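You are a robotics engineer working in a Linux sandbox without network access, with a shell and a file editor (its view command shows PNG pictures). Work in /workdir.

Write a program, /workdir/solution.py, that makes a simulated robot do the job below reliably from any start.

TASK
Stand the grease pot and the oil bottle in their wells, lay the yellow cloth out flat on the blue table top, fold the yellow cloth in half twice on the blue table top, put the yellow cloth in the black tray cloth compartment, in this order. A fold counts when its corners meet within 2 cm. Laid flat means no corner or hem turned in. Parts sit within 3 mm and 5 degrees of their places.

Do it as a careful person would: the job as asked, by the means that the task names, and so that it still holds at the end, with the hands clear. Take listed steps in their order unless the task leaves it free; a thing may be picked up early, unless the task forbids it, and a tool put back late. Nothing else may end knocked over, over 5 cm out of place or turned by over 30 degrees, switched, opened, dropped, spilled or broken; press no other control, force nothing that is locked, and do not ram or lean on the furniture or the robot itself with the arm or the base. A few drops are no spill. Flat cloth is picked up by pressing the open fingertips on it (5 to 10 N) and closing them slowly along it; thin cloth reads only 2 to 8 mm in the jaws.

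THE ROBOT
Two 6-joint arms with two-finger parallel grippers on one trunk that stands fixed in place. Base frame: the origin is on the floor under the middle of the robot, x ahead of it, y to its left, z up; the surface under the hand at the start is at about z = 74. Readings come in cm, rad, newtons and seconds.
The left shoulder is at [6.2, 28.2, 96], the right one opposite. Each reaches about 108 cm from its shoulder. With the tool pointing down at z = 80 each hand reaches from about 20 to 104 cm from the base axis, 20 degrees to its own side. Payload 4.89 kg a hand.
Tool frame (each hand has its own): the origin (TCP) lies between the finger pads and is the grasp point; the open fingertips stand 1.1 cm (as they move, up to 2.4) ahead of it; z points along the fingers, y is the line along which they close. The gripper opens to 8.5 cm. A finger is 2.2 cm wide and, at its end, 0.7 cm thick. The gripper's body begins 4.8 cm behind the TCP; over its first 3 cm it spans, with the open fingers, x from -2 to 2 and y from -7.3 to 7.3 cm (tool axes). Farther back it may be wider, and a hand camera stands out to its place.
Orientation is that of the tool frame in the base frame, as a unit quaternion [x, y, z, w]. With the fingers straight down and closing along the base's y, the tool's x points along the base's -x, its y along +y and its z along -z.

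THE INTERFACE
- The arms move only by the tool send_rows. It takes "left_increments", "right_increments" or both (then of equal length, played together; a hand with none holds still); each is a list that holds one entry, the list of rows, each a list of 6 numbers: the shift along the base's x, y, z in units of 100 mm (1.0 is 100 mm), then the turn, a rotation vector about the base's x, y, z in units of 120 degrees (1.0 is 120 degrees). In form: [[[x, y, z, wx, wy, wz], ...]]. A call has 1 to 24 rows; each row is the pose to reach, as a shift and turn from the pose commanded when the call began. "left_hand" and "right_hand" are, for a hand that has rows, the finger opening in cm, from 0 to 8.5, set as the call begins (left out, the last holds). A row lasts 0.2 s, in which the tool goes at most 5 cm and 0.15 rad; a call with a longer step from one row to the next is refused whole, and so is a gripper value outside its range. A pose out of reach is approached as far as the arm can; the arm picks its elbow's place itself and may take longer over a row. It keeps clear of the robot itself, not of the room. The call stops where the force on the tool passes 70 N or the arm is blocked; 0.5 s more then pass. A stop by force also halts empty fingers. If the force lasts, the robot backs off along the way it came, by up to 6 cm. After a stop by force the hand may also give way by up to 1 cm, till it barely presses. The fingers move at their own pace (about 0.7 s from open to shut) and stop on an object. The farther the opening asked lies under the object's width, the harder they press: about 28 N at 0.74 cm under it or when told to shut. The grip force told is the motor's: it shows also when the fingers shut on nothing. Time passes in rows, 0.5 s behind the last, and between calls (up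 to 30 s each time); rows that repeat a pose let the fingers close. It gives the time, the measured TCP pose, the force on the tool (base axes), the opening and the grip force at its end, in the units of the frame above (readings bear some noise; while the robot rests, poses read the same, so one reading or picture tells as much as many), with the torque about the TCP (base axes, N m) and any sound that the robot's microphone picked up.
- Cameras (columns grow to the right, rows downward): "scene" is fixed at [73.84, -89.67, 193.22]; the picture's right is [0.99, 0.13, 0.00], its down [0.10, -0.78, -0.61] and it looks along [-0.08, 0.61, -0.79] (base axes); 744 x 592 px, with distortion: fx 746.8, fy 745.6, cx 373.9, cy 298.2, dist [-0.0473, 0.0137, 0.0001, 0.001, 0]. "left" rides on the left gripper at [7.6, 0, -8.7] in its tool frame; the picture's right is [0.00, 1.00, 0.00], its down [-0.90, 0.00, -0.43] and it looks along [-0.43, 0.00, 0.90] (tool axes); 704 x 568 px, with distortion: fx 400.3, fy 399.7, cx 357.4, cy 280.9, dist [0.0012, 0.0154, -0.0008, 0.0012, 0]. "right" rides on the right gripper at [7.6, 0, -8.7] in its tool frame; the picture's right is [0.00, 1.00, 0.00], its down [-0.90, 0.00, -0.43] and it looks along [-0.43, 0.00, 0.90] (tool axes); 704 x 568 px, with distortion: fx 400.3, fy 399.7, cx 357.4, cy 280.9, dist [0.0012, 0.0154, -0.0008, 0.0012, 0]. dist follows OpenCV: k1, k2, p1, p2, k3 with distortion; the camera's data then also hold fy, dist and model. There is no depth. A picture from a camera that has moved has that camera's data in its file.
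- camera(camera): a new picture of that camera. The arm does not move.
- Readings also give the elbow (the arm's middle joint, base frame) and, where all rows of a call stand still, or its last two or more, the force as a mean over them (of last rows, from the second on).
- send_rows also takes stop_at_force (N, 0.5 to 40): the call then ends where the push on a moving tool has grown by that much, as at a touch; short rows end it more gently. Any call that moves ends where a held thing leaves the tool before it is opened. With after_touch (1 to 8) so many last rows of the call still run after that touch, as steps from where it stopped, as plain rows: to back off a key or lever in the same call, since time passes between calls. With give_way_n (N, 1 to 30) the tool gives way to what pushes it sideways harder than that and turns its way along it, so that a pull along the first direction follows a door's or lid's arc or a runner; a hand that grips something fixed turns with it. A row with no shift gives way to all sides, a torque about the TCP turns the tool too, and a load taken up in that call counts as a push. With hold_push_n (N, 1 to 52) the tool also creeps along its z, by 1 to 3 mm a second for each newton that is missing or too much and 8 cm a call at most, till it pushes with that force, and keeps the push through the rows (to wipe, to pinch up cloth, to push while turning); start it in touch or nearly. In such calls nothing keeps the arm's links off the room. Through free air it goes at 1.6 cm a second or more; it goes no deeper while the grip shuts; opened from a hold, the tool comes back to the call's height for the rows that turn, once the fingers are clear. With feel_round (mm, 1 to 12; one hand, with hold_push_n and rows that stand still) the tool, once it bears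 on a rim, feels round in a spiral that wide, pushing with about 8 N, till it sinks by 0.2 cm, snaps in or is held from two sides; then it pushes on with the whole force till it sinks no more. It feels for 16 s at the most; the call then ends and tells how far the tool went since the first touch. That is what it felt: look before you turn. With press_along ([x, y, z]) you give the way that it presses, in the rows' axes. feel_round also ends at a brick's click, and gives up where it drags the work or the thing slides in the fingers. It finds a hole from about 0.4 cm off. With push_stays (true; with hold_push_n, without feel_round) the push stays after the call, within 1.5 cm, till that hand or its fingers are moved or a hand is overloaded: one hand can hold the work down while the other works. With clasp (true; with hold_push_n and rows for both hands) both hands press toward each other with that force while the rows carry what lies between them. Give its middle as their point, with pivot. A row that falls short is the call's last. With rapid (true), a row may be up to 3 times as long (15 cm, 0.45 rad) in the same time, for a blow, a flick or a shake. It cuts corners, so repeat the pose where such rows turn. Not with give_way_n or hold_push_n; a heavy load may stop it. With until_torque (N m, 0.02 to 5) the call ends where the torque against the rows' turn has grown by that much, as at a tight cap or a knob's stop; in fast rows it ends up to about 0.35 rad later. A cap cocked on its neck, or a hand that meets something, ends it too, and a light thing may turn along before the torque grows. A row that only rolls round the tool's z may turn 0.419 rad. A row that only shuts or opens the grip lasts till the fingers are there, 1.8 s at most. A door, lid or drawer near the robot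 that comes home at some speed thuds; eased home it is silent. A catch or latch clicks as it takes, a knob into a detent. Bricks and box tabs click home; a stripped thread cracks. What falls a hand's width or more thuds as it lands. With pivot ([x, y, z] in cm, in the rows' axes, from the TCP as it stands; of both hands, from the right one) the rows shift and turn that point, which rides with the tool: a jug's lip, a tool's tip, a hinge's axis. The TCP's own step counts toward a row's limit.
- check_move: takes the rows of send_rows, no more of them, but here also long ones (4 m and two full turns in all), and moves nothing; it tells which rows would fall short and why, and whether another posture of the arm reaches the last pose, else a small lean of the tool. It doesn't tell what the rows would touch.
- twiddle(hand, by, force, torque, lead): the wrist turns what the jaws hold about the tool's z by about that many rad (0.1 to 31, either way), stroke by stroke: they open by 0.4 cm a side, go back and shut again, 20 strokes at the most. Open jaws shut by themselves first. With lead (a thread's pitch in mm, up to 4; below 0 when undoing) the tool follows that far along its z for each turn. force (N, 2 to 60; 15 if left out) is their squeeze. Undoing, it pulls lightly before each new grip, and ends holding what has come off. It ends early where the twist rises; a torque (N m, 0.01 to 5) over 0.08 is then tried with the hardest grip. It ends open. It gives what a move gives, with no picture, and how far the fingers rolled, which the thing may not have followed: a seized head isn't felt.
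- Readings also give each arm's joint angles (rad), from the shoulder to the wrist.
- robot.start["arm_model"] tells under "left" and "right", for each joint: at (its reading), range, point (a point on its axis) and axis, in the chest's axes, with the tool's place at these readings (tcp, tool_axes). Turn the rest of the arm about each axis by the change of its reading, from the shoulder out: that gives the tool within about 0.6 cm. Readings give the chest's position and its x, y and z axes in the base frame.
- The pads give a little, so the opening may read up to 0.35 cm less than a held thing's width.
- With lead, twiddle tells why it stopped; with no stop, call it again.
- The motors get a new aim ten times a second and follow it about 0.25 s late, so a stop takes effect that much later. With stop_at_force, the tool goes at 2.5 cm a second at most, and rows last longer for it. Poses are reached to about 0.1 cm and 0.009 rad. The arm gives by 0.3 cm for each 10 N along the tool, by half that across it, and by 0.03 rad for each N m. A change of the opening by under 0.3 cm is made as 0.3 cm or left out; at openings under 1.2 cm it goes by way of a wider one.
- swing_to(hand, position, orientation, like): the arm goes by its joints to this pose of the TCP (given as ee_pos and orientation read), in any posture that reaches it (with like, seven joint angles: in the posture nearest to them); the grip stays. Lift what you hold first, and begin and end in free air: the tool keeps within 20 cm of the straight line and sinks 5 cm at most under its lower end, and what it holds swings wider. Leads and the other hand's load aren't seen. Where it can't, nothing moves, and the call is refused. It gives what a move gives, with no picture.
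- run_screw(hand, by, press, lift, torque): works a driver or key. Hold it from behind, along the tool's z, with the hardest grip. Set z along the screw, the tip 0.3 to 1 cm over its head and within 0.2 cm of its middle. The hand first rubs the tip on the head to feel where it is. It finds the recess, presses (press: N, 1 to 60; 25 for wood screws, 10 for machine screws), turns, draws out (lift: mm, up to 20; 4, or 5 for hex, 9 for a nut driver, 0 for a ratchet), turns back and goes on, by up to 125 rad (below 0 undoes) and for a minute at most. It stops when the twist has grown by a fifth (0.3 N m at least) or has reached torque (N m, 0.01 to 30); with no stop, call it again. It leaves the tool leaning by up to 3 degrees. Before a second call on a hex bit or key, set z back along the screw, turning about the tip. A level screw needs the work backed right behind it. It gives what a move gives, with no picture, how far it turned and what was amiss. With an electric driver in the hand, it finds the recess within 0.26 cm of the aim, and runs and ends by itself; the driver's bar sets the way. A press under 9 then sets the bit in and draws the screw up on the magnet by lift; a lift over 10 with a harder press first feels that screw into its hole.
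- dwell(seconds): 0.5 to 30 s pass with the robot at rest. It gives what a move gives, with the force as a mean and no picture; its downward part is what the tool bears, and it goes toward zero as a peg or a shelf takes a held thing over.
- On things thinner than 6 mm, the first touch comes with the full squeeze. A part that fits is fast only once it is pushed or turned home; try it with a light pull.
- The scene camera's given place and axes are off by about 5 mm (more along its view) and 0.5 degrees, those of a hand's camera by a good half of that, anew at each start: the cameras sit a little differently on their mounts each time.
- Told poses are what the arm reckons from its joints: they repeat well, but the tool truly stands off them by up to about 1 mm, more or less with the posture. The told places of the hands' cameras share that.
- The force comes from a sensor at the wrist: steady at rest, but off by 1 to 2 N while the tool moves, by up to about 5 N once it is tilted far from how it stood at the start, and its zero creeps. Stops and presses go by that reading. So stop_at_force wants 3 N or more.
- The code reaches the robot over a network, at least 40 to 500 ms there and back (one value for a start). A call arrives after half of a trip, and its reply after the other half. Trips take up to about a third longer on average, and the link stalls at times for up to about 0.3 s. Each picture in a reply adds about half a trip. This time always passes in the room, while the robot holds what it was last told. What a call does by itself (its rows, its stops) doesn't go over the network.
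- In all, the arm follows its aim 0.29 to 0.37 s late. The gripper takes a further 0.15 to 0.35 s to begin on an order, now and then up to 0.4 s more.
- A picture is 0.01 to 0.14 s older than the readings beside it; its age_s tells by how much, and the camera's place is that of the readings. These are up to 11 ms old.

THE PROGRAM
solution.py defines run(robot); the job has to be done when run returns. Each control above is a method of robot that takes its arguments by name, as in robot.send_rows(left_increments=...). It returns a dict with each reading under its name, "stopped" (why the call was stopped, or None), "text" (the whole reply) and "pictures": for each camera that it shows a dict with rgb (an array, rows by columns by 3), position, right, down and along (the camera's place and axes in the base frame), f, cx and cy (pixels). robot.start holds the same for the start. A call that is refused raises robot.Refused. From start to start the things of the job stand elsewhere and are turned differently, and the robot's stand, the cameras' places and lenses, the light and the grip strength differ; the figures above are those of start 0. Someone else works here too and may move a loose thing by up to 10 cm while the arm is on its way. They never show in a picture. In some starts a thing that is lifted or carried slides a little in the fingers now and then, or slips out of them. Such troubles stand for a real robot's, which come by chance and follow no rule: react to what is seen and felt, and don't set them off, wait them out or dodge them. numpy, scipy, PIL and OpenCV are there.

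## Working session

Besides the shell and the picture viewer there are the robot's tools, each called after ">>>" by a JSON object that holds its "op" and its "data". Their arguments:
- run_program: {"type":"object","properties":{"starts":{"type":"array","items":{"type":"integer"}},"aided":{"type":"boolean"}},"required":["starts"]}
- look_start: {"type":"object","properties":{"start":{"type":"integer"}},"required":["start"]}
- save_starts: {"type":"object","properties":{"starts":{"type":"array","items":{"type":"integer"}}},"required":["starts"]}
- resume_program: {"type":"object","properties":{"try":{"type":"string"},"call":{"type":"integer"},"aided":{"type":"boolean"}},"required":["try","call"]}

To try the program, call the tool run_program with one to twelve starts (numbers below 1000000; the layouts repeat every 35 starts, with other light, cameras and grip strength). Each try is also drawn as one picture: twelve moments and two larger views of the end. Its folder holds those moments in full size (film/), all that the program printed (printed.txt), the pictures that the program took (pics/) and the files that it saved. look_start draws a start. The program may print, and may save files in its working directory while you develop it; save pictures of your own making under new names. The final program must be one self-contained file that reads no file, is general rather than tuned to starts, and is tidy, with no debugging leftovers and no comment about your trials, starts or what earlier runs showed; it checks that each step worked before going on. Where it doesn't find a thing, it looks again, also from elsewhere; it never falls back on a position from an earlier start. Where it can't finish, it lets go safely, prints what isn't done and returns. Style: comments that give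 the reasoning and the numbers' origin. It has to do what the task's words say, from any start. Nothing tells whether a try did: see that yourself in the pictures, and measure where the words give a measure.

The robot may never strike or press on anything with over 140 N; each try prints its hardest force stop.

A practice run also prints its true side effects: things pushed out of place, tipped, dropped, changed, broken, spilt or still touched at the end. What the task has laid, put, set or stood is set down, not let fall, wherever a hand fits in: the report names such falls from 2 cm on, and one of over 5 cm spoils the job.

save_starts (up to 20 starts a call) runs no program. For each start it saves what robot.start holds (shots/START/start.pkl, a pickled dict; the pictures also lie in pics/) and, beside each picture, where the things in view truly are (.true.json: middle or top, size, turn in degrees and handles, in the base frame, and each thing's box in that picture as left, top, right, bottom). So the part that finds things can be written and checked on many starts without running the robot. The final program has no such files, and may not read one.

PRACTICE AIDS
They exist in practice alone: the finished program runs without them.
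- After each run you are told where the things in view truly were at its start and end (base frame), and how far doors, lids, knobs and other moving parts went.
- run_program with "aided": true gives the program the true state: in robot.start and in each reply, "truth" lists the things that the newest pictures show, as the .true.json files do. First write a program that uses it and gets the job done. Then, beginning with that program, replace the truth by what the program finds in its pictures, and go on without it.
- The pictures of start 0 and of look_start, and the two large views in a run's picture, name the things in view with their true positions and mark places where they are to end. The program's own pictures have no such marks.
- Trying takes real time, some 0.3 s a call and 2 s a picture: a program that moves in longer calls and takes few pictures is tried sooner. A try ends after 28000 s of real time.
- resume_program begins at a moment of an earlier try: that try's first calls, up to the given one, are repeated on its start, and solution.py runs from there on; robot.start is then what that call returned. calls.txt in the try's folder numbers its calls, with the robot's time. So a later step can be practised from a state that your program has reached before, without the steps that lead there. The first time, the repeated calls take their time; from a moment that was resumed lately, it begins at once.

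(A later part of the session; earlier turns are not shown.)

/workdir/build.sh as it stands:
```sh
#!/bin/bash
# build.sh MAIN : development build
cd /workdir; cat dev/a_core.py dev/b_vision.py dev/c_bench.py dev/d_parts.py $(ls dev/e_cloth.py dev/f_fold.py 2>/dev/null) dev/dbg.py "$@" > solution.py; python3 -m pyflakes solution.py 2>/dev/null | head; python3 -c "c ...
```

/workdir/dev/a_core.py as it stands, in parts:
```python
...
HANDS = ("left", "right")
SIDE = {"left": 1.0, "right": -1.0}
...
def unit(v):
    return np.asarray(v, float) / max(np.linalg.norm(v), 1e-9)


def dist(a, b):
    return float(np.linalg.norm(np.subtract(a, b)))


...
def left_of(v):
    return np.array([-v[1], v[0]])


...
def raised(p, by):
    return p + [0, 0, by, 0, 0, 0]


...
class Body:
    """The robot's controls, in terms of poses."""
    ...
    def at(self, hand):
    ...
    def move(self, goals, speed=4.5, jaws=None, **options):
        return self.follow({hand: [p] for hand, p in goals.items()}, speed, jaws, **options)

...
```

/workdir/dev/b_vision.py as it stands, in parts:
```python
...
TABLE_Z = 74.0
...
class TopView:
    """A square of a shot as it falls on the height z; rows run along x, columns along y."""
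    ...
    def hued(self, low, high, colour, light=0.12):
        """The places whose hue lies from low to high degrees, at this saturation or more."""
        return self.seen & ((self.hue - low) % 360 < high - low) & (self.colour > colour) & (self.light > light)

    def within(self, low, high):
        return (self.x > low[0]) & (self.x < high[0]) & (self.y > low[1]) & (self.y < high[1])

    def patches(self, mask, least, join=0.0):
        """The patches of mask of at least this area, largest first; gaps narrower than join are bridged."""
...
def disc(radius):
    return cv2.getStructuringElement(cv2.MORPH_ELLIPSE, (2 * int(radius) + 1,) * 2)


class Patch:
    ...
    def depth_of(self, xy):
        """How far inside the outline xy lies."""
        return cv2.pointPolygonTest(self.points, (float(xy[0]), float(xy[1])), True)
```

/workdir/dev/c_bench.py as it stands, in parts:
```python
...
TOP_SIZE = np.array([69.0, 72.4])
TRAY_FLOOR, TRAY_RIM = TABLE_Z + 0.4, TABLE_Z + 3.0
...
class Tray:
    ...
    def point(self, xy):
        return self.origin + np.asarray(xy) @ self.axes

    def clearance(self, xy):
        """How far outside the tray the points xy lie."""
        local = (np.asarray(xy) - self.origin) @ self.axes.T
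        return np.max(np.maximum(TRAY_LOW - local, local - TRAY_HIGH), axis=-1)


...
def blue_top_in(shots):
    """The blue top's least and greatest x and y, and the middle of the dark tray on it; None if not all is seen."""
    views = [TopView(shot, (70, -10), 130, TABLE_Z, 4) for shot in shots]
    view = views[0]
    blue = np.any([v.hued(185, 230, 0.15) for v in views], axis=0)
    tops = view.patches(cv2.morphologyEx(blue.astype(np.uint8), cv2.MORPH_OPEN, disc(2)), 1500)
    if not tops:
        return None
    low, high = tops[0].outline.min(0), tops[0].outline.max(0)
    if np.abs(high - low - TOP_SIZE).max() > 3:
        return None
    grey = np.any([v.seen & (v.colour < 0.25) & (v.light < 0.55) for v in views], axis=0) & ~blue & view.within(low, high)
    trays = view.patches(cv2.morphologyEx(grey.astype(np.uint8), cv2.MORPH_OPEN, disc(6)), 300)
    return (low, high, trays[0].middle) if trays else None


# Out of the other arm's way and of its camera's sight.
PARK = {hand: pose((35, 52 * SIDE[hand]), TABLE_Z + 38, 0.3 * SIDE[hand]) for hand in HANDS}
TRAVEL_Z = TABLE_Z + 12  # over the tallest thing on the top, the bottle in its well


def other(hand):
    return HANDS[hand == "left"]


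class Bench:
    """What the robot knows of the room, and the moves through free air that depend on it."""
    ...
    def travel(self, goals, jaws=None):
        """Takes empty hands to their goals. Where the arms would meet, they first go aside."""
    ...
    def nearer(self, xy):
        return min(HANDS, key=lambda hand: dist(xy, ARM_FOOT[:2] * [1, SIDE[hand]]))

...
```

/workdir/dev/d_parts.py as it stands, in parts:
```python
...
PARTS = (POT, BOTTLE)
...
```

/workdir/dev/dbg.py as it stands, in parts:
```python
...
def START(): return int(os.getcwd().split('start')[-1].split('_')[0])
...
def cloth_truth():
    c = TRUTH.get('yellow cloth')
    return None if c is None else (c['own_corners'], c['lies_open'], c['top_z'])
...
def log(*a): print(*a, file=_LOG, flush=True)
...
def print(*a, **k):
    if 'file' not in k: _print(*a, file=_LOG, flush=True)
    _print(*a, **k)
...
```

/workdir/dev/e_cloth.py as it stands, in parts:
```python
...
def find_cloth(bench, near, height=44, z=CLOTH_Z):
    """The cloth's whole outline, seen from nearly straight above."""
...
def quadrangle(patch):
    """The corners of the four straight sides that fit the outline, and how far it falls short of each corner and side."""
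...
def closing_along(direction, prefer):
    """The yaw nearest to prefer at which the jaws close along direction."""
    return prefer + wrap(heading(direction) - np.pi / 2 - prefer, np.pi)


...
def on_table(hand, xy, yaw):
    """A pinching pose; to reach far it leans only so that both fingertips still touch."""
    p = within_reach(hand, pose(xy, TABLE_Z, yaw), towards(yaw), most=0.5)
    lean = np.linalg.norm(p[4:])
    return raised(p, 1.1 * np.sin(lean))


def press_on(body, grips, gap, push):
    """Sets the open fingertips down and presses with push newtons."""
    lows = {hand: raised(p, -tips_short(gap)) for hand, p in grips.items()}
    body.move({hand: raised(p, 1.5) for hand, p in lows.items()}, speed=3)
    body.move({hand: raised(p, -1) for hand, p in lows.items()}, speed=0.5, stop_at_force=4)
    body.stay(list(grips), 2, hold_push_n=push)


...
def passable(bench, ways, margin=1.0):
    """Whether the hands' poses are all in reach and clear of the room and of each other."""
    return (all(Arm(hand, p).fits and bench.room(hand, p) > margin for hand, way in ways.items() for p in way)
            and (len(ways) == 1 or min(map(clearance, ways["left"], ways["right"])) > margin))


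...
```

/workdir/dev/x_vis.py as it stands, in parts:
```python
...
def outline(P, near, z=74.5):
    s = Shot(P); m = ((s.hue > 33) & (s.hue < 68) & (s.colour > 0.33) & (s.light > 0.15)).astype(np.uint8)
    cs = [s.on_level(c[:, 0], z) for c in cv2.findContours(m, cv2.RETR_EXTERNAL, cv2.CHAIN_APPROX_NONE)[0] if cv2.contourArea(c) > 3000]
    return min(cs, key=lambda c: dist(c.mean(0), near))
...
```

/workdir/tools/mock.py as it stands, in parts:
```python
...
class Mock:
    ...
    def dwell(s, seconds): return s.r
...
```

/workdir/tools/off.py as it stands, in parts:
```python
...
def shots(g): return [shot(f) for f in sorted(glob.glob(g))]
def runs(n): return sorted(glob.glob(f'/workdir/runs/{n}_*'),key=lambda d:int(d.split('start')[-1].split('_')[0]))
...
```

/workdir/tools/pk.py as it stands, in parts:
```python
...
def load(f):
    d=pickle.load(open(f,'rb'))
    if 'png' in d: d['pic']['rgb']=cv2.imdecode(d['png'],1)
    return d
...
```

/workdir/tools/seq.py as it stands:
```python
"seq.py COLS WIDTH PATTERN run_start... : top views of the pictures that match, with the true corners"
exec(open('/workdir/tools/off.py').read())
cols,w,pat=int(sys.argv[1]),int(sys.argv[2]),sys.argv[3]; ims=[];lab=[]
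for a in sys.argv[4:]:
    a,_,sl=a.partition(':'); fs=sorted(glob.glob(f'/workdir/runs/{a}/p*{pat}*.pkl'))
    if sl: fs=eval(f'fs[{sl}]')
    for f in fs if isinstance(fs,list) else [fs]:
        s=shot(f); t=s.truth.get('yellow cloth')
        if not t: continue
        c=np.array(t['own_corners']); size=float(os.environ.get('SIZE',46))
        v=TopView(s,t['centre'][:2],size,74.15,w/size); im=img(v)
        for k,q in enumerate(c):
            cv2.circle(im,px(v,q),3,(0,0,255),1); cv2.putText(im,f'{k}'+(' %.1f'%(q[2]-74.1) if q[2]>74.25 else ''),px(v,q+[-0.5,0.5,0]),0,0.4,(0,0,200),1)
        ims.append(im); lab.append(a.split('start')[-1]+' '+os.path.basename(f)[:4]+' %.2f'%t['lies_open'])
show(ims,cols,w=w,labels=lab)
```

View /workdir/tmp/m.jpg

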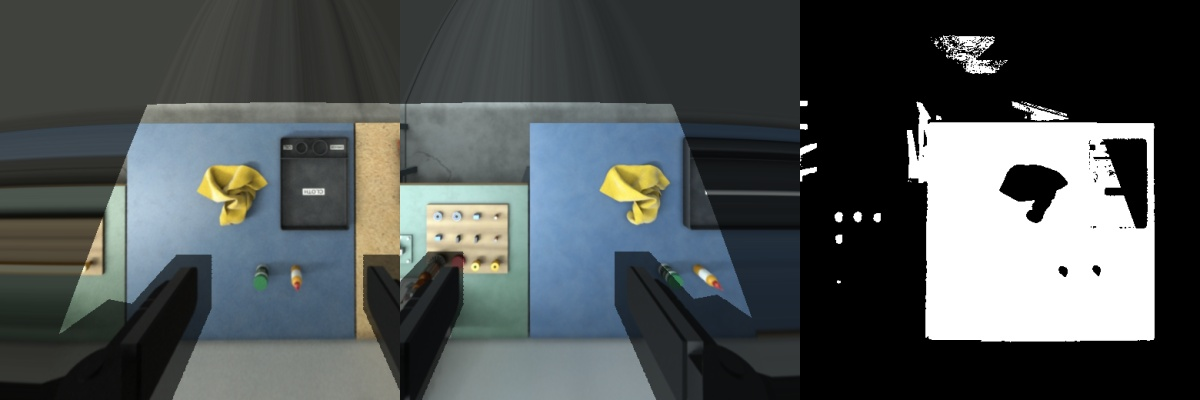

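```bash
cd /workdir && python3 - <<'EOF'
s=open('dev/c_bench.py').read()
a=s.index("    views = [TopView(shot, (70, -10)"); b=s.index("# Out of the other arm's way")
s=s[:a]+'''    views = [TopView(shot, (70, -10), 130, TABLE_Z, 4) for shot in shots]
    blue_votes = dark_votes = 0
    for view in views:
        # Against the top's own colourfulness, since a camera's cast can tint greys blue.
        bluish, chroma = view.hued(185, 230, 0.1), view.colour * view.light
        least = 0.35 * np.percentile(chroma[bluish], 80) if bluish.any() else 1
        blue_votes = blue_votes + (bluish & (chroma > least))
        dark_votes = dark_votes + (view.seen & (chroma < least))
    blue, dark = (votes > np.sum([view.seen for view in views], axis=0) / 2.5 for votes in (blue_votes, dark_votes))
    tops = view.patches(cv2.morphologyEx(blue.astype(np.uint8), cv2.MORPH_OPEN, np.ones((11, 11), np.uint8)), 1500)
    if not tops:
        return None
    low, high = tops[0].outline.min(0), tops[0].outline.max(0)
    if np.abs(high - low - TOP_SIZE).max() > 3:
        return None
    trays = view.patches(cv2.morphologyEx((dark & view.within(low, high)).astype(np.uint8), cv2.MORPH_OPEN, disc(6)), 300)
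    return (low, high, trays[0].middle) if trays else None


'''+s[b:]
open('dev/c_bench.py','w').write(s)
EOF
cat > /tmp/t8.py <<'EOF'
exec(open('/workdir/tools/off.py').read())
for d in runs('025')+runs('026'):
    S=shots(d+'/p*survey*')
    T=[s.truth['black tray']['centre'][:2] for s in S if 'black tray' in s.truth][0]; tab=np.array(T)+[16,-23.5]
    for n in range(2,len(S)+1,2):
        r=blue_top_in(S[:n])
        if r: break
    print(d[-3:],n,r and (np.r_[r[0]-tab+TOP_SIZE/2,r[1]-tab-TOP_SIZE/2,r[2]-T].round(1).tolist()),end=' | ')
EOF
python3 /tmp/t8.py
cat >> dev/dbg.py <<'EOF'
def restore(robot, run):
    "the bench as it was in an earlier try"
    import glob
    body = Body(robot); body.readings = robot.dwell(seconds=0.5); bench = Bench(body); DEV['bench'] = bench
    for h in HANDS:
        d = pickle.load(open(sorted(glob.glob(f'/workdir/runs/{run}/p*_{h}_*.pkl'))[-1], 'rb')); bench.mounts[h] = d['mount']
    bench.low, bench.high = d['bench']['low'], d['bench']['high']; bench.tray = Tray(d['bench']['tray']['origin'], d['bench']['tray']['turn'])
    for p in PARTS: bench.posts[p.name] = (bench.tray.point(p.well), p.width / 2, TRAY_FLOOR + p.height)
    return bench
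def stage(f, *a):
    try: return f(*a)
    except Exception:
        import traceback; log(traceback.format_exc()); print('EXC', traceback.format_exc()[-90:])
def own_offsets(quad):
    "true corners against the fitted quadrangle: distance and height"
    c = np.array(cloth_truth()[0]); out = []
    for q in quad:
        k = int(np.argmin(np.linalg.norm(c[:, :2] - q, axis=1))); out.append(f'{k}:{dist(c[k, :2], q):.1f}/{c[k, 2] - 74.1:.1f}')
    return ' '.join(out)
EOF
cat > dev/r2.py <<'EOF'
def stroke(bench, cloth, start, end, push=3, pin_at=None):
    body = bench.body; way = unit(end - start); best = None
    for hand, ht, pin_back, pin_side in itertools.product(HANDS, (-1, 0, 1), (18, 24), (0, -6, 6)):
        pin = start - pin_back * way + pin_side * left_of(way)
        if cloth.depth_of(pin) < 2: continue
        yaw = closing_along(way, ht * np.pi); o = other(hand)
        ways = {hand: [on_table(hand, start, yaw), on_table(hand, end, yaw)], o: [on_table(o, pin, -SIDE[o] * 1.0)] * 2}
        if passable(bench, ways):
            cost = sum(np.linalg.norm(p[4:]) for w in ways.values() for p in w) * 10 + abs(pin_side) / 6 - min(clearance(ways['left'][0], ways['right'][0]), 8) / 4
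            if best is None or cost < best[0]: best = cost, ways
    ways = best[1]
    bench.travel({h: raised(w[0], 6) for h, w in ways.items()}, dict.fromkeys(HANDS, 1.3))
    press_on(body, {h: w[0] for h, w in ways.items()}, 1.3, push)
    body.move({h: body.at(h) + (w[1] - w[0]) for h, w in ways.items()}, speed=0.7, hold_push_n=push)
    body.move({h: raised(body.at(h), 6) for h in HANDS})
def see(bench, near):
    cloth = find_cloth(bench, near); q, missing, dents = quadrangle(cloth)
    print(round(cloth.area), missing.round(1), own_offsets(q))
    return cloth, q, missing
def run(robot):
    bench = restore(robot, f'026_start{START()}')
    cloth, q, missing = see(bench, np.array([56, bench.tray.origin[1] - 33]))
    for k in np.argsort(-missing)[:2]:
        if missing[k] < 1.1: continue
        way = unit(q[k] - cloth.middle)
        stroke(bench, cloth, q[k] - 7 * way, q[k] + 1.5 * way)
        cloth, q2, m2 = see(bench, cloth.middle)
        if m2[np.argmin(np.linalg.norm(q2 - q[k], axis=1))] > 1.1:
            # drag the folded tip inwards
            hand = bench.nearer(q[k]); p = on_table(hand, q[k] - 3.0 * way, closing_along(left_of(way), 0))
            bench.travel({hand: raised(p, 6)}, {hand: 1.3}); press_on(bench.body, {hand: p}, 1.3, 4)
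            bench.body.move({hand: bench.body.at(hand) + [*(-4 * way), 0, 0, 0, 0]}, speed=0.7, hold_push_n=4)
            bench.body.move({hand: raised(bench.body.at(hand), 6)}); print('inwards')
            cloth, q2, m2 = see(bench, cloth.middle)
        q = np.array([q2[np.argmin(np.linalg.norm(q2 - c, axis=1))] for c in q])
EOF
./build.sh dev/r2.py; sed -n '170,173p' runs/026_start82/calls.txt | cut -c1-100
```

```text
170 344.6 s camera
171 346.0 s send_rows
172 346.2 s camera
173 350.5 s send_rowsTraceback (most recent call last):
  File "/tmp/t8.py", line 4, in <module>
    T=[s.truth['black tray']['centre'][:2] for s in S if 'black tray' in s.truth][0]; tab=np.array(T)+[16,-23.5]
      ~~~~~~~~~~~~~~~~~~~~~~~~~~~~~~~~~~~~~~~~~~~~~~~~~~~~~~~~~~~~~~~~~~~~~~~~~~~^^^
IndexError: list index out of range
```

>>> {"op": "resume_program", "data": {"try": "026_start82", "call": 171, "aided": true}}

```text
start 82: the program ran to its end; ended at 401 s after 29 calls; force stops 0; side effects: none; picture: runs/027_start82/film.png
truly, at the start (base frame, cm): grease pot middle [90.8, 20.4, 76.7], turned 110.0 degrees; oil bottle middle [85.9, 14.0, 78.2], turned 37.0 degrees; yellow cloth middle [67.2, -6.3, 76.2], its own corners [[75.8, -10.6, 74.6], [67.9, -4.8, 74.1], [66.8, 4.8, 74.1], [61.2, -16.2, 74.1]], 26% lying open; blue table top top [69.8, -6.3, 74.0], turned 90.0 degrees; black tray cloth compartment top [57.0, 17.2, 74.4], turned 90.0 degrees; red tape gun middle [55.2, 49.4, 76.9], turned 10.0 degrees; black tray middle [53.8, 17.2, 75.5], turned -90.0 degrees; copper choke middle [71.5, -53.5, 75.8], turned -90.0 degrees; thumb nut middle [79.0, -53.5, 76.3], turned -90.0 degrees; copper choke middle [64.5, -53.5, 75.8], turned -90.0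 degrees; thumb nut middle [79.0, -59.5, 76.3], turned -90.0 degrees; motor brush middle [71.5, -59.7, 75.7], turned -90.0 degrees; motor parts board middle [72.0, -63.0, 75.3], turned -90.0 degrees
truly, at the end (base frame, cm): grease pot middle [42.7, 19.0, 77.1], turned 105.0 degrees; oil bottle middle [42.7, 13.2, 78.6], turned 41.0 degrees; yellow cloth middle [59.2, -13.8, 75.1], its own corners [[46.5, -2.4, 74.1], [68.1, -4.2, 74.1], [69.9, -29.1, 74.1], [52.8, -26.2, 75.1]], 59% lying open; blue table top top [69.8, -6.3, 74.0], turned 90.0 degrees; black tray cloth compartment top [57.1, 17.2, 74.4], turned 90.0 degrees; red tape gun middle [55.2, 49.4, 76.9], turned 10.0 degrees
967 [2.2 0.3 1.3 0.5] 3:3.1/1.4 2:0.2/0.0 1:1.7/0.0 0:0.5/0.0
901 [0.  0.3 1.7 0.2] 3:0.4/0.9 2:0.7/0.0 1:2.0/0.0 0:0.6/0.0
631 [2.4 1.1 2.6 0.5] 3:6.7/1.0 2:0.8/0.0 1:4.0/0.0 0:2.2/0.0
inwards
585 [2.5 2.8 1.7 0.6] 3:6.7/1.0 2:2.6/0.0 1:3.7/0.0 0:1.0/0.0
```

```bash
cd /workdir && python3 tools/seq.py 4 400 find_cloth 027_start82; grep hold_push runs/027_start82/log.txt | cut -c1-260; sed -i "s/T=\[s.truth\['black tray'\]\['centre'\]\[:2\] for s in S if 'black tray' in s.truth\]\[0\]/T=[s.truth['black tray']['centre'][:2] for s in shots(d+'\/p0[01]*') if 'black tray' in s.truth][0]/" /tmp/t8.py; python3 /tmp/t8.py
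```

```text
   #6 [  505] t=357.9 n=2  {'hold_push_n': 3} r [45.68, -26.95, 74.14, -0.83, 0.01, 0.0] F[1.3, -0.2, -0.2] g1.32/0.0 | l [63.39, -10.78, 74.14, -0.99, 0.0, -0.0] F[-0.3, 1.0, 2.3] g1.28/0.0 
   #7 [  513] t=361.3 n=13  {'hold_push_n': 3} r [39.56, -32.66, 74.12, -0.83, 0.01, 0.0] F[2.9, 2.5, 3.3] g1.32/0.3 | l [63.36, -10.8, 74.14, -0.99, -0.0, -0.0] F[-1.2, 0.4, 3.2] g1.28/0.2 
   #16 [  529] t=378.0 n=2  {'hold_push_n': 3} l [66.72, -7.12, 74.12, -0.8, -0.0, -0.0] F[-0.6, 0.5, 2.5] g1.28/0.0 | r [49.4, -23.76, 74.09, 1.0, -0.0, -0.0] F[-0.3, 0.0, 4.1] g1.24/0.1 
   #17 [  537] t=381.4 n=13  {'hold_push_n': 3} l [72.65, -1.55, 74.1, -0.81, -0.0, -0.01] F[-7.8, -6.7, 4.0] g1.44/0.4 | r [49.56, -23.6, 74.12, 1.01, 0.0, 0.0] F[4.8, 4.5, 2.0] g1.28/0.8 
   #24 [  552] t=395.1 n=2  {'hold_push_n': 4} r [69.63, -4.39, 74.16, 0.77, -0.0, -0.0] F[-1.7, -0.8, 5.0] g1.32/0.0 
   #25 [  556] t=397.1 n=6  {'hold_push_n': 4} r [66.83, -7.16, 74.16, 0.77, 0.0, 0.0] F[1.0, 1.5, 3.4] g1.32/0.0 
t37 6 [-1.3, -0.5, 0.5, 0.6, -0.6, 0.2] | t39 6 None | t40 2 [-0.3, -0.5, 0.7, 0.6, 1.5, 0.8] | t41 2 [-0.8, -0.8, 0.5, 0.1, 1.4, 0.1] | t42 2 [-0.3, -0.5, 0.5, 0.3, 2.2, 0.3] | t49 2 [-0.3, -0.5, 1.0, 0.6, 1.0, -0.1] | t59 2 [-1.0, -0.2, -0.5, 1.1, 0.2, 0.4] | t60 6 None | t61 6 None | t64 6 [-1.0, -0.2, 0.2, 0.1, 0.3, -0.1] | t66 2 [-1.0, -0.8, -0.3, -0.2, 0.8, -0.2] | t68 2 [-1.3, -0.5, -0.3, -0.2, 0.4, 0.0] | t70 2 [-0.8, -0.8, 0.2, 0.1, 1.0, -0.4] | t71 6 [-0.5, -0.5, 0.7, 0.6, 0.7, -0.4] | t74 6 [-0.8, -0.5, -0.0, 0.3, -0.1, 0.2] | t75 2 [-0.5, -0.5, 0.5, 0.6, 1.0, 0.7] | t76 2 [-0.8, -0.8, 1.0, 0.1, 0.9, -0.5] | t77 2 [-0.8, -0.2, 0.5, 0.8, 1.3, 0.7] | t82 2 [-0.8, -0.8, 0.2, 0.3, 0.7, -0.1] | t83 2 [-0.3, -0.8, 1.7, 0.8, 1.5, 0.5] | t94 2 [-0.8, 0.0, -0.0, 0.8, 0.4, -0.3] |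 t95 6 [-0.5, -0.5, 0.2, 0.8, 1.1, -0.6] | t99 6 [-0.8, -0.8, -0.3, 0.3, 0.7, -0.0] | Traceback (most recent call last):
  File "/tmp/t8.py", line 4, in <module>
    T=[s.truth['black tray']['centre'][:2] for s in shots(d+'/p0[01]*') if 'black tray' in s.truth][0]; tab=np.array(T)+[16,-23.5]
      ~~~~~~~~~~~~~~~~~~~~~~~~~~~~~~~~~~~~~~~~~~~~~~~~~~~~~~~~~~~~~~~~~~~~~~~~~~~~~~~~~~~~~~~~~~~~~^^^
IndexError: list index out of range
```

View /workdir/tmp/m.jpg

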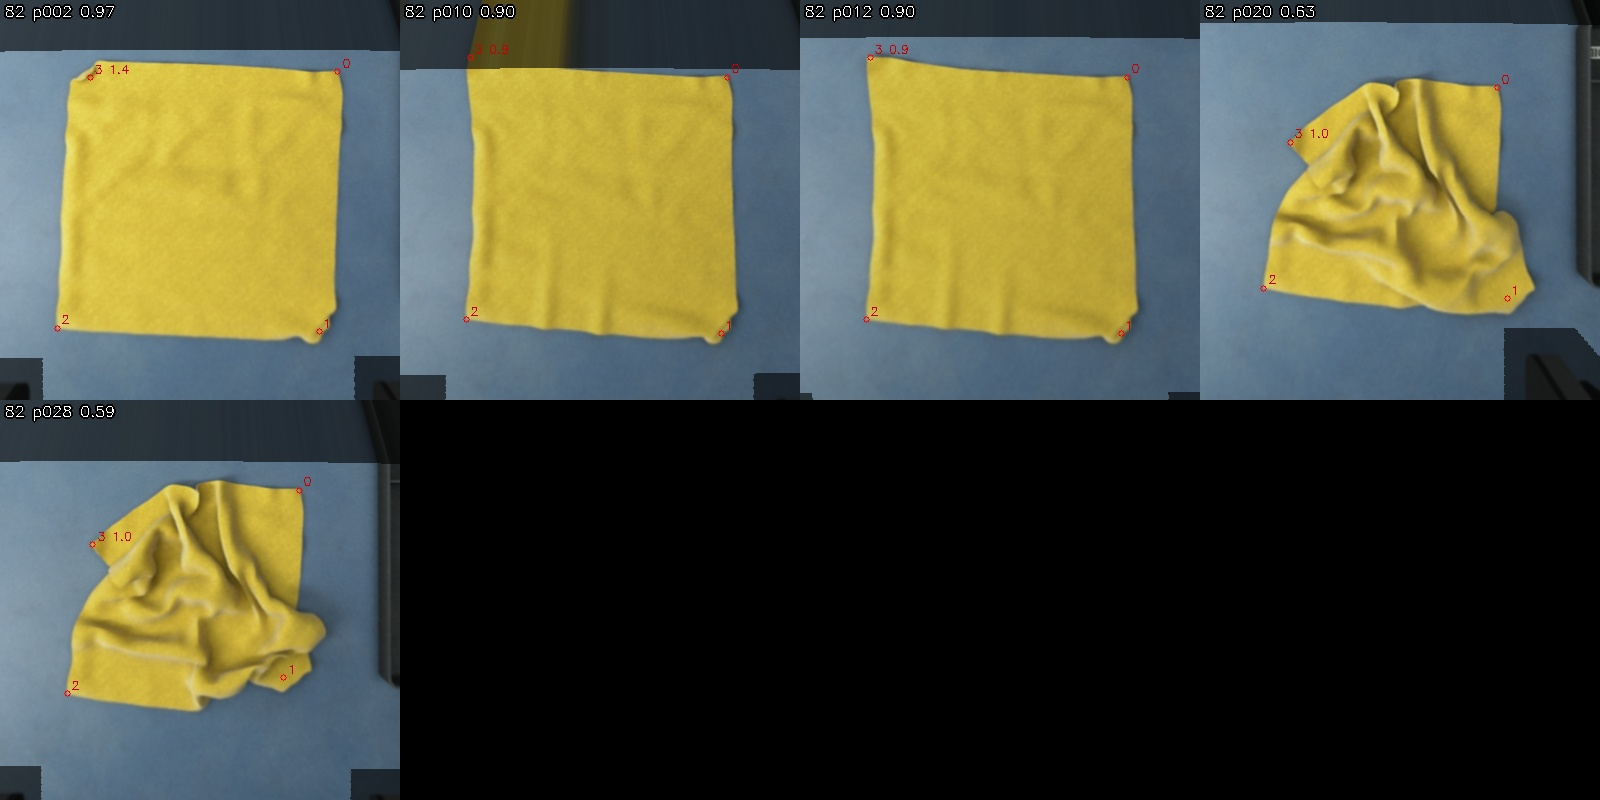

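```bash
cd /workdir; ls; ls dev; cat build.sh; wc -l dev/*.py; cat dev/a_core.py
```

```text
build.sh
dev
pics
runs
shots
solution.py
start0
tmp
tools
a_core.py
b_vision.py
c_bench.py
d_parts.py
dbg.py
e1.py
e10.py
e11.py
e12.py
e13.py
e14.py
e15.py
e16.py
e17.py
e18.py
e2.py
e3.py
e4.py
e5.py
e6.py
e7.py
e8.py
e9.py
e_cloth.py
explib.py
r1.py
r2.py
t_flat.py
t_parts.py
x_common.py
x_more.py
x_new.py
x_vis.py
#!/bin/bash
# build.sh MAIN : development build
cd /workdir; cat dev/a_core.py dev/b_vision.py dev/c_bench.py dev/d_parts.py $(ls dev/e_cloth.py dev/f_fold.py 2>/dev/null) dev/dbg.py "$@" > solution.py; python3 -m pyflakes solution.py 2>/dev/null | head; python3 -c "compile(open('/workdir/solution.py').read(),'s','exec')"
   250 dev/a_core.py
   127 dev/b_vision.py
   197 dev/c_bench.py
   186 dev/d_parts.py
    64 dev/dbg.py
    32 dev/e1.py
    38 dev/e10.py
    37 dev/e11.py
    43 dev/e12.py
    47 dev/e13.py
    22 dev/e14.py
    10 dev/e15.py
    53 dev/e16.py
    11 dev/e17.py
    19 dev/e18.py
    29 dev/e2.py
    15 dev/e3.py
    25 dev/e4.py
    15 dev/e5.py
    49 dev/e6.py
    98 dev/e7.py
    42 dev/e8.py
    59 dev/e9.py
   280 dev/e_cloth.py
    74 dev/explib.py
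     5 dev/r1.py
    35 dev/r2.py
    10 dev/t_flat.py
     8 dev/t_parts.py
   212 dev/x_common.py
    62 dev/x_more.py
    63 dev/x_new.py
    19 dev/x_vis.py
  2236 total
import itertools
from typing import NamedTuple

import cv2
import numpy as np
from scipy.optimize import least_squares
from scipy.spatial.transform import Rotation

HANDS = ("left", "right")
SIDE = {"left": 1.0, "right": -1.0}
UP = np.array([0.0, 0.0, 1.0])


class Trouble(Exception):
    """A step cannot be finished; the message says why."""


# ---------------------------------------------------------------------------
# Geometry. Lengths are in cm and angles in rad, in the base frame.
# A hand's pose is [x, y, z, yaw, lean x, lean y]: the place of the shut
# fingertips, the turn about the vertical, and the way in which the fingers
# lean off the vertical, times the angle. At yaw 0 the jaws close along y and
# the hand's camera is on the robot's side of the fingers.
# ---------------------------------------------------------------------------

TIP = 2.45  # shut fingertips ahead of the TCP (robot data; a touch reads the same)
FINGERS_DOWN = np.diag([-1.0, 1.0, -1.0])


def unit(v):
    return np.asarray(v, float) / max(np.linalg.norm(v), 1e-9)


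def dist(a, b):
    return float(np.linalg.norm(np.subtract(a, b)))


def heading(v):
    return float(np.arctan2(v[1], v[0]))


def towards(angle):
    return np.array([np.cos(angle), np.sin(angle)])


def left_of(v):
    return np.array([-v[1], v[0]])


def wrap(angle, period=2 * np.pi):
    return (angle + period / 2) % period - period / 2


def pose(xy, z, yaw=0.0, lean=(0.0, 0.0)):
    return np.array([xy[0], xy[1], z, yaw, lean[0], lean[1]], float)


def raised(p, by):
    return p + [0, 0, by, 0, 0, 0]


def axes_of(p):
    """The tool's axes at pose p, as columns."""
    lean = cv2.Rodrigues(np.array([p[5], -p[4], 0.0]))[0]
    return lean @ cv2.Rodrigues(UP * p[3])[0] @ FINGERS_DOWN


def tcp_of(p):
    return p[:3] - TIP * axes_of(p)[:, 2]


def between(a, b, count):
    """count poses from a (left out) to b."""
    return [a + (b - a) * k / count for k in range(1, count + 1)]


# ---------------------------------------------------------------------------
# The arms' shape, to choose poses that are in reach and clear of each other,
# the table and the wall. The lengths are those of robot.start["arm_model"].
# ---------------------------------------------------------------------------

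ARM_FOOT = np.array([6.0, 42.0, 96.0])  # left arm's first axis, at shoulder height
SHOULDER_IN, WRIST_IN = 13.8, 13.3      # offsets out of the arm's plane
UPPER_ARM, FOREARM, WRIST_LINK, WRIST_TO_TCP = 42.5, 39.2, 10.0, 24.2
LONGEST = 80.0     # of 81.7 stretched out; beyond it the elbow has to race
ROLL_LIMIT = 2.9   # the last joint ends at 3.05


class Arm:
    """One arm's posture (elbow up, as it starts) with its hand at pose p."""

    def __init__(self, hand, p):
        side, tool = SIDE[hand], axes_of(p)
        foot = ARM_FOOT * [1, side, 1]
        tcp = p[:3] - TIP * tool[:, 2]
        wrist = tcp - WRIST_TO_TCP * tool[:, 2]
        span = max(dist(wrist[:2], foot[:2]), WRIST_IN + 1)
        self.bearing = heading(wrist - foot) + side * np.arcsin(WRIST_IN / span)
        ahead = np.append(towards(self.bearing), 0)
        across = np.append(left_of(ahead), 0)
        link = unit(np.cross(tool[:, 2], across))
        inner = wrist - WRIST_LINK * link
        outer = inner + side * WRIST_IN * across
        self.stretch = dist(outer, foot)
        cosine = (UPPER_ARM**2 + self.stretch**2 - FOREARM**2) / (2 * UPPER_ARM * self.stretch)
        rise = np.arctan2(outer[2] - foot[2], (outer - foot) @ ahead) + np.arccos(np.clip(cosine, -1, 1))
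        elbow = foot + UPPER_ARM * (np.cos(rise) * ahead + np.sin(rise) * UP)
        inwards = -side * SHOULDER_IN * across
        self.fits = 22 < self.stretch <= LONGEST and abs(p[3] - self.bearing) < ROLL_LIMIT

        def on_tool(x, y, z):
            return tcp + tool @ [x, y, z]

        # Rods (from, to, radius); the joints' housings overhang by about 2 cm.
        self.rods = [
            (foot + inwards, elbow + inwards, 6.5),
            (elbow, outer, 5.0),
            (outer + 2 * side * across, inner, 5.0),
            (inner - 2 * link, wrist, 5.0),
            (wrist - 2 * tool[:, 2], on_tool(0, 0, -10), 4.5),
            (on_tool(0, 0, -11), on_tool(7.6, 0, -9.7), 2.8),  # camera
            (on_tool(0, -5, -6), on_tool(0, 5, -6), 2.3),      # knuckles
        ]

    def balls(self):
        """The rods as rows of (x, y, z, radius)."""
        rows = []
        for a, b, radius in self.rods:
            along = np.linspace(0, 1, int(dist(a, b) / 4) + 2)[:, None]
            rows.append(np.column_stack([a + along * (b - a), np.full(len(along), radius)]))
        return np.vstack(rows)


def fingers_at(p, gap):
    """The two fingers as rows of (x, y, z, radius); they thicken towards the knuckles."""
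    tool = axes_of(p)
    return np.array([[*(p[:3] + tool @ [0, side * (gap / 2 + out), -back]), radius]
                     for side in (-1, 1) for out, back, radius in ((0.1, 1.2, 1.1), (0.3, 3, 1.2), (1.2, 5, 1.7))])


def clearance(left, right):
    """The least gap between the two arms at these poses."""
    a, b = Arm("left", left).balls(), Arm("right", right).balls()
    gaps = np.linalg.norm(a[:, None, :3] - b[None, :, :3], axis=2) - a[:, None, 3] - b[None, :, 3]
    return float(gaps.min())


def within_reach(hand, p, along=None, most=1.0):
    """p, leaning outwards by as little as brings it into reach.

    A lean pulls the wrist back towards the shoulder. With along (a unit
    vector), the fingers lean only along that line.
    """
    outwards = unit(p[:2] - ARM_FOOT[:2] * [1, SIDE[hand]])
    way = outwards if along is None else along * np.sign(along @ outwards)
    for angle in np.arange(0, most + 0.01, 0.04):
        leaning = p + np.r_[0, 0, 0, 0, angle * way]
        if Arm(hand, leaning).stretch <= LONGEST - 0.5:
            break
    return leaning


# ---------------------------------------------------------------------------
# Moving and feeling
# ---------------------------------------------------------------------------

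ROW_TURN = 0.13  # rad in a row, of the 0.15 allowed
OPEN = 8.5


class Body:
    """The robot's controls, in terms of poses."""

    def __init__(self, robot):
        self.robot = robot
        self.readings = robot.start

    def at(self, hand):
        tool = Rotation.from_quat(self.readings[hand + "_orientation"]).as_matrix()
        fingers = tool[:, 2]
        lean = unit(fingers[:2]) * np.arccos(np.clip(-fingers[2], -1, 1))
        upright = cv2.Rodrigues(np.array([-lean[1], lean[0], 0.0]))[0] @ tool
        tip = np.array(self.readings[hand + "_ee_pos"]) + TIP * fingers
        p = pose(tip, tip[2], heading(-upright[:, 0]), lean)
        bearing = Arm(hand, p).bearing
        p[3] = bearing + wrap(p[3] - bearing)  # the side on which the last joint stands
        return p

    def gap(self, hand):
        return self.readings[hand + "_finger_gap"]

    def squeeze(self, hand):
        return self.readings[hand + "_grasp_force"]

    def force(self, hand):
        return np.array(self.readings[hand + "_contact_force"])

    def send(self, rows, jaws=None, **options):
        for hand, hand_rows in rows.items():
            options[hand + "_increments"] = [hand_rows]
            if jaws and hand in jaws:
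                options[hand + "_hand"] = float(np.clip(jaws[hand], 0, OPEN))
        self.readings = self.robot.send_rows(**options)

    def stay(self, hands, rows=1, jaws=None, **options):
        self.send({hand: [[0.0] * 6] * rows for hand in hands}, jaws, **options)

    def set_jaws(self, jaws):
        self.stay(list(jaws), 1, jaws)

    def follow(self, paths, speed=4.5, jaws=None, **options):
        """Takes each hand through its poses (equally many for both), at speed cm a row.

        Tells whether the hands arrived without a stop.
        """
        paths = {hand: np.array([self.at(hand), *poses]) for hand, poses in paths.items()}
        costs = []
        for path in paths.values():
            steps = np.diff(path, axis=0)
            turns = np.linalg.norm(steps[:, 3:], axis=1)
            shifts = np.linalg.norm(steps[:, :3], axis=1) + TIP * np.linalg.norm(steps[:, 4:], axis=1)
            costs.append(np.maximum(shifts / speed, turns / ROW_TURN))
        marks = np.r_[0, np.cumsum(np.max(costs, axis=0) + 1e-6)]
        count = int(np.ceil(marks[-1]))
        samples = np.linspace(0, marks[-1], count + 1)[1:]
        for part in np.array_split(samples, int(np.ceil(count / 24))):
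            rows, goals = {}, {}
            for hand, path in paths.items():
                now = self.at(hand)
                poses = np.column_stack([np.interp(part, marks, column) for column in path.T])
                rows[hand] = [self.row(now, p) for p in poses]
                goals[hand] = poses[-1]
            self.send(rows, jaws, **options)
            short = any(dist(self.at(hand)[:3], goal[:3]) > 1.0 or abs(self.at(hand)[3] - goal[3]) > 0.1
                        for hand, goal in goals.items())
            if self.readings["stopped"] or short:
                return False
        return True

    def move(self, goals, speed=4.5, jaws=None, **options):
        return self.follow({hand: [p] for hand, p in goals.items()}, speed, jaws, **options)

    @staticmethod
    def row(start, goal):
        """A row of send_rows: its units are 10 cm and 120 degrees."""
        turn = Rotation.from_matrix(axes_of(goal) @ axes_of(start).T).as_rotvec()
        return [*map(float, (tcp_of(goal) - tcp_of(start)) / 10), *map(float, turn / np.radians(120))]

    def picture(self, camera):
        return self.robot.camera(camera=camera)["pictures"][camera]
```

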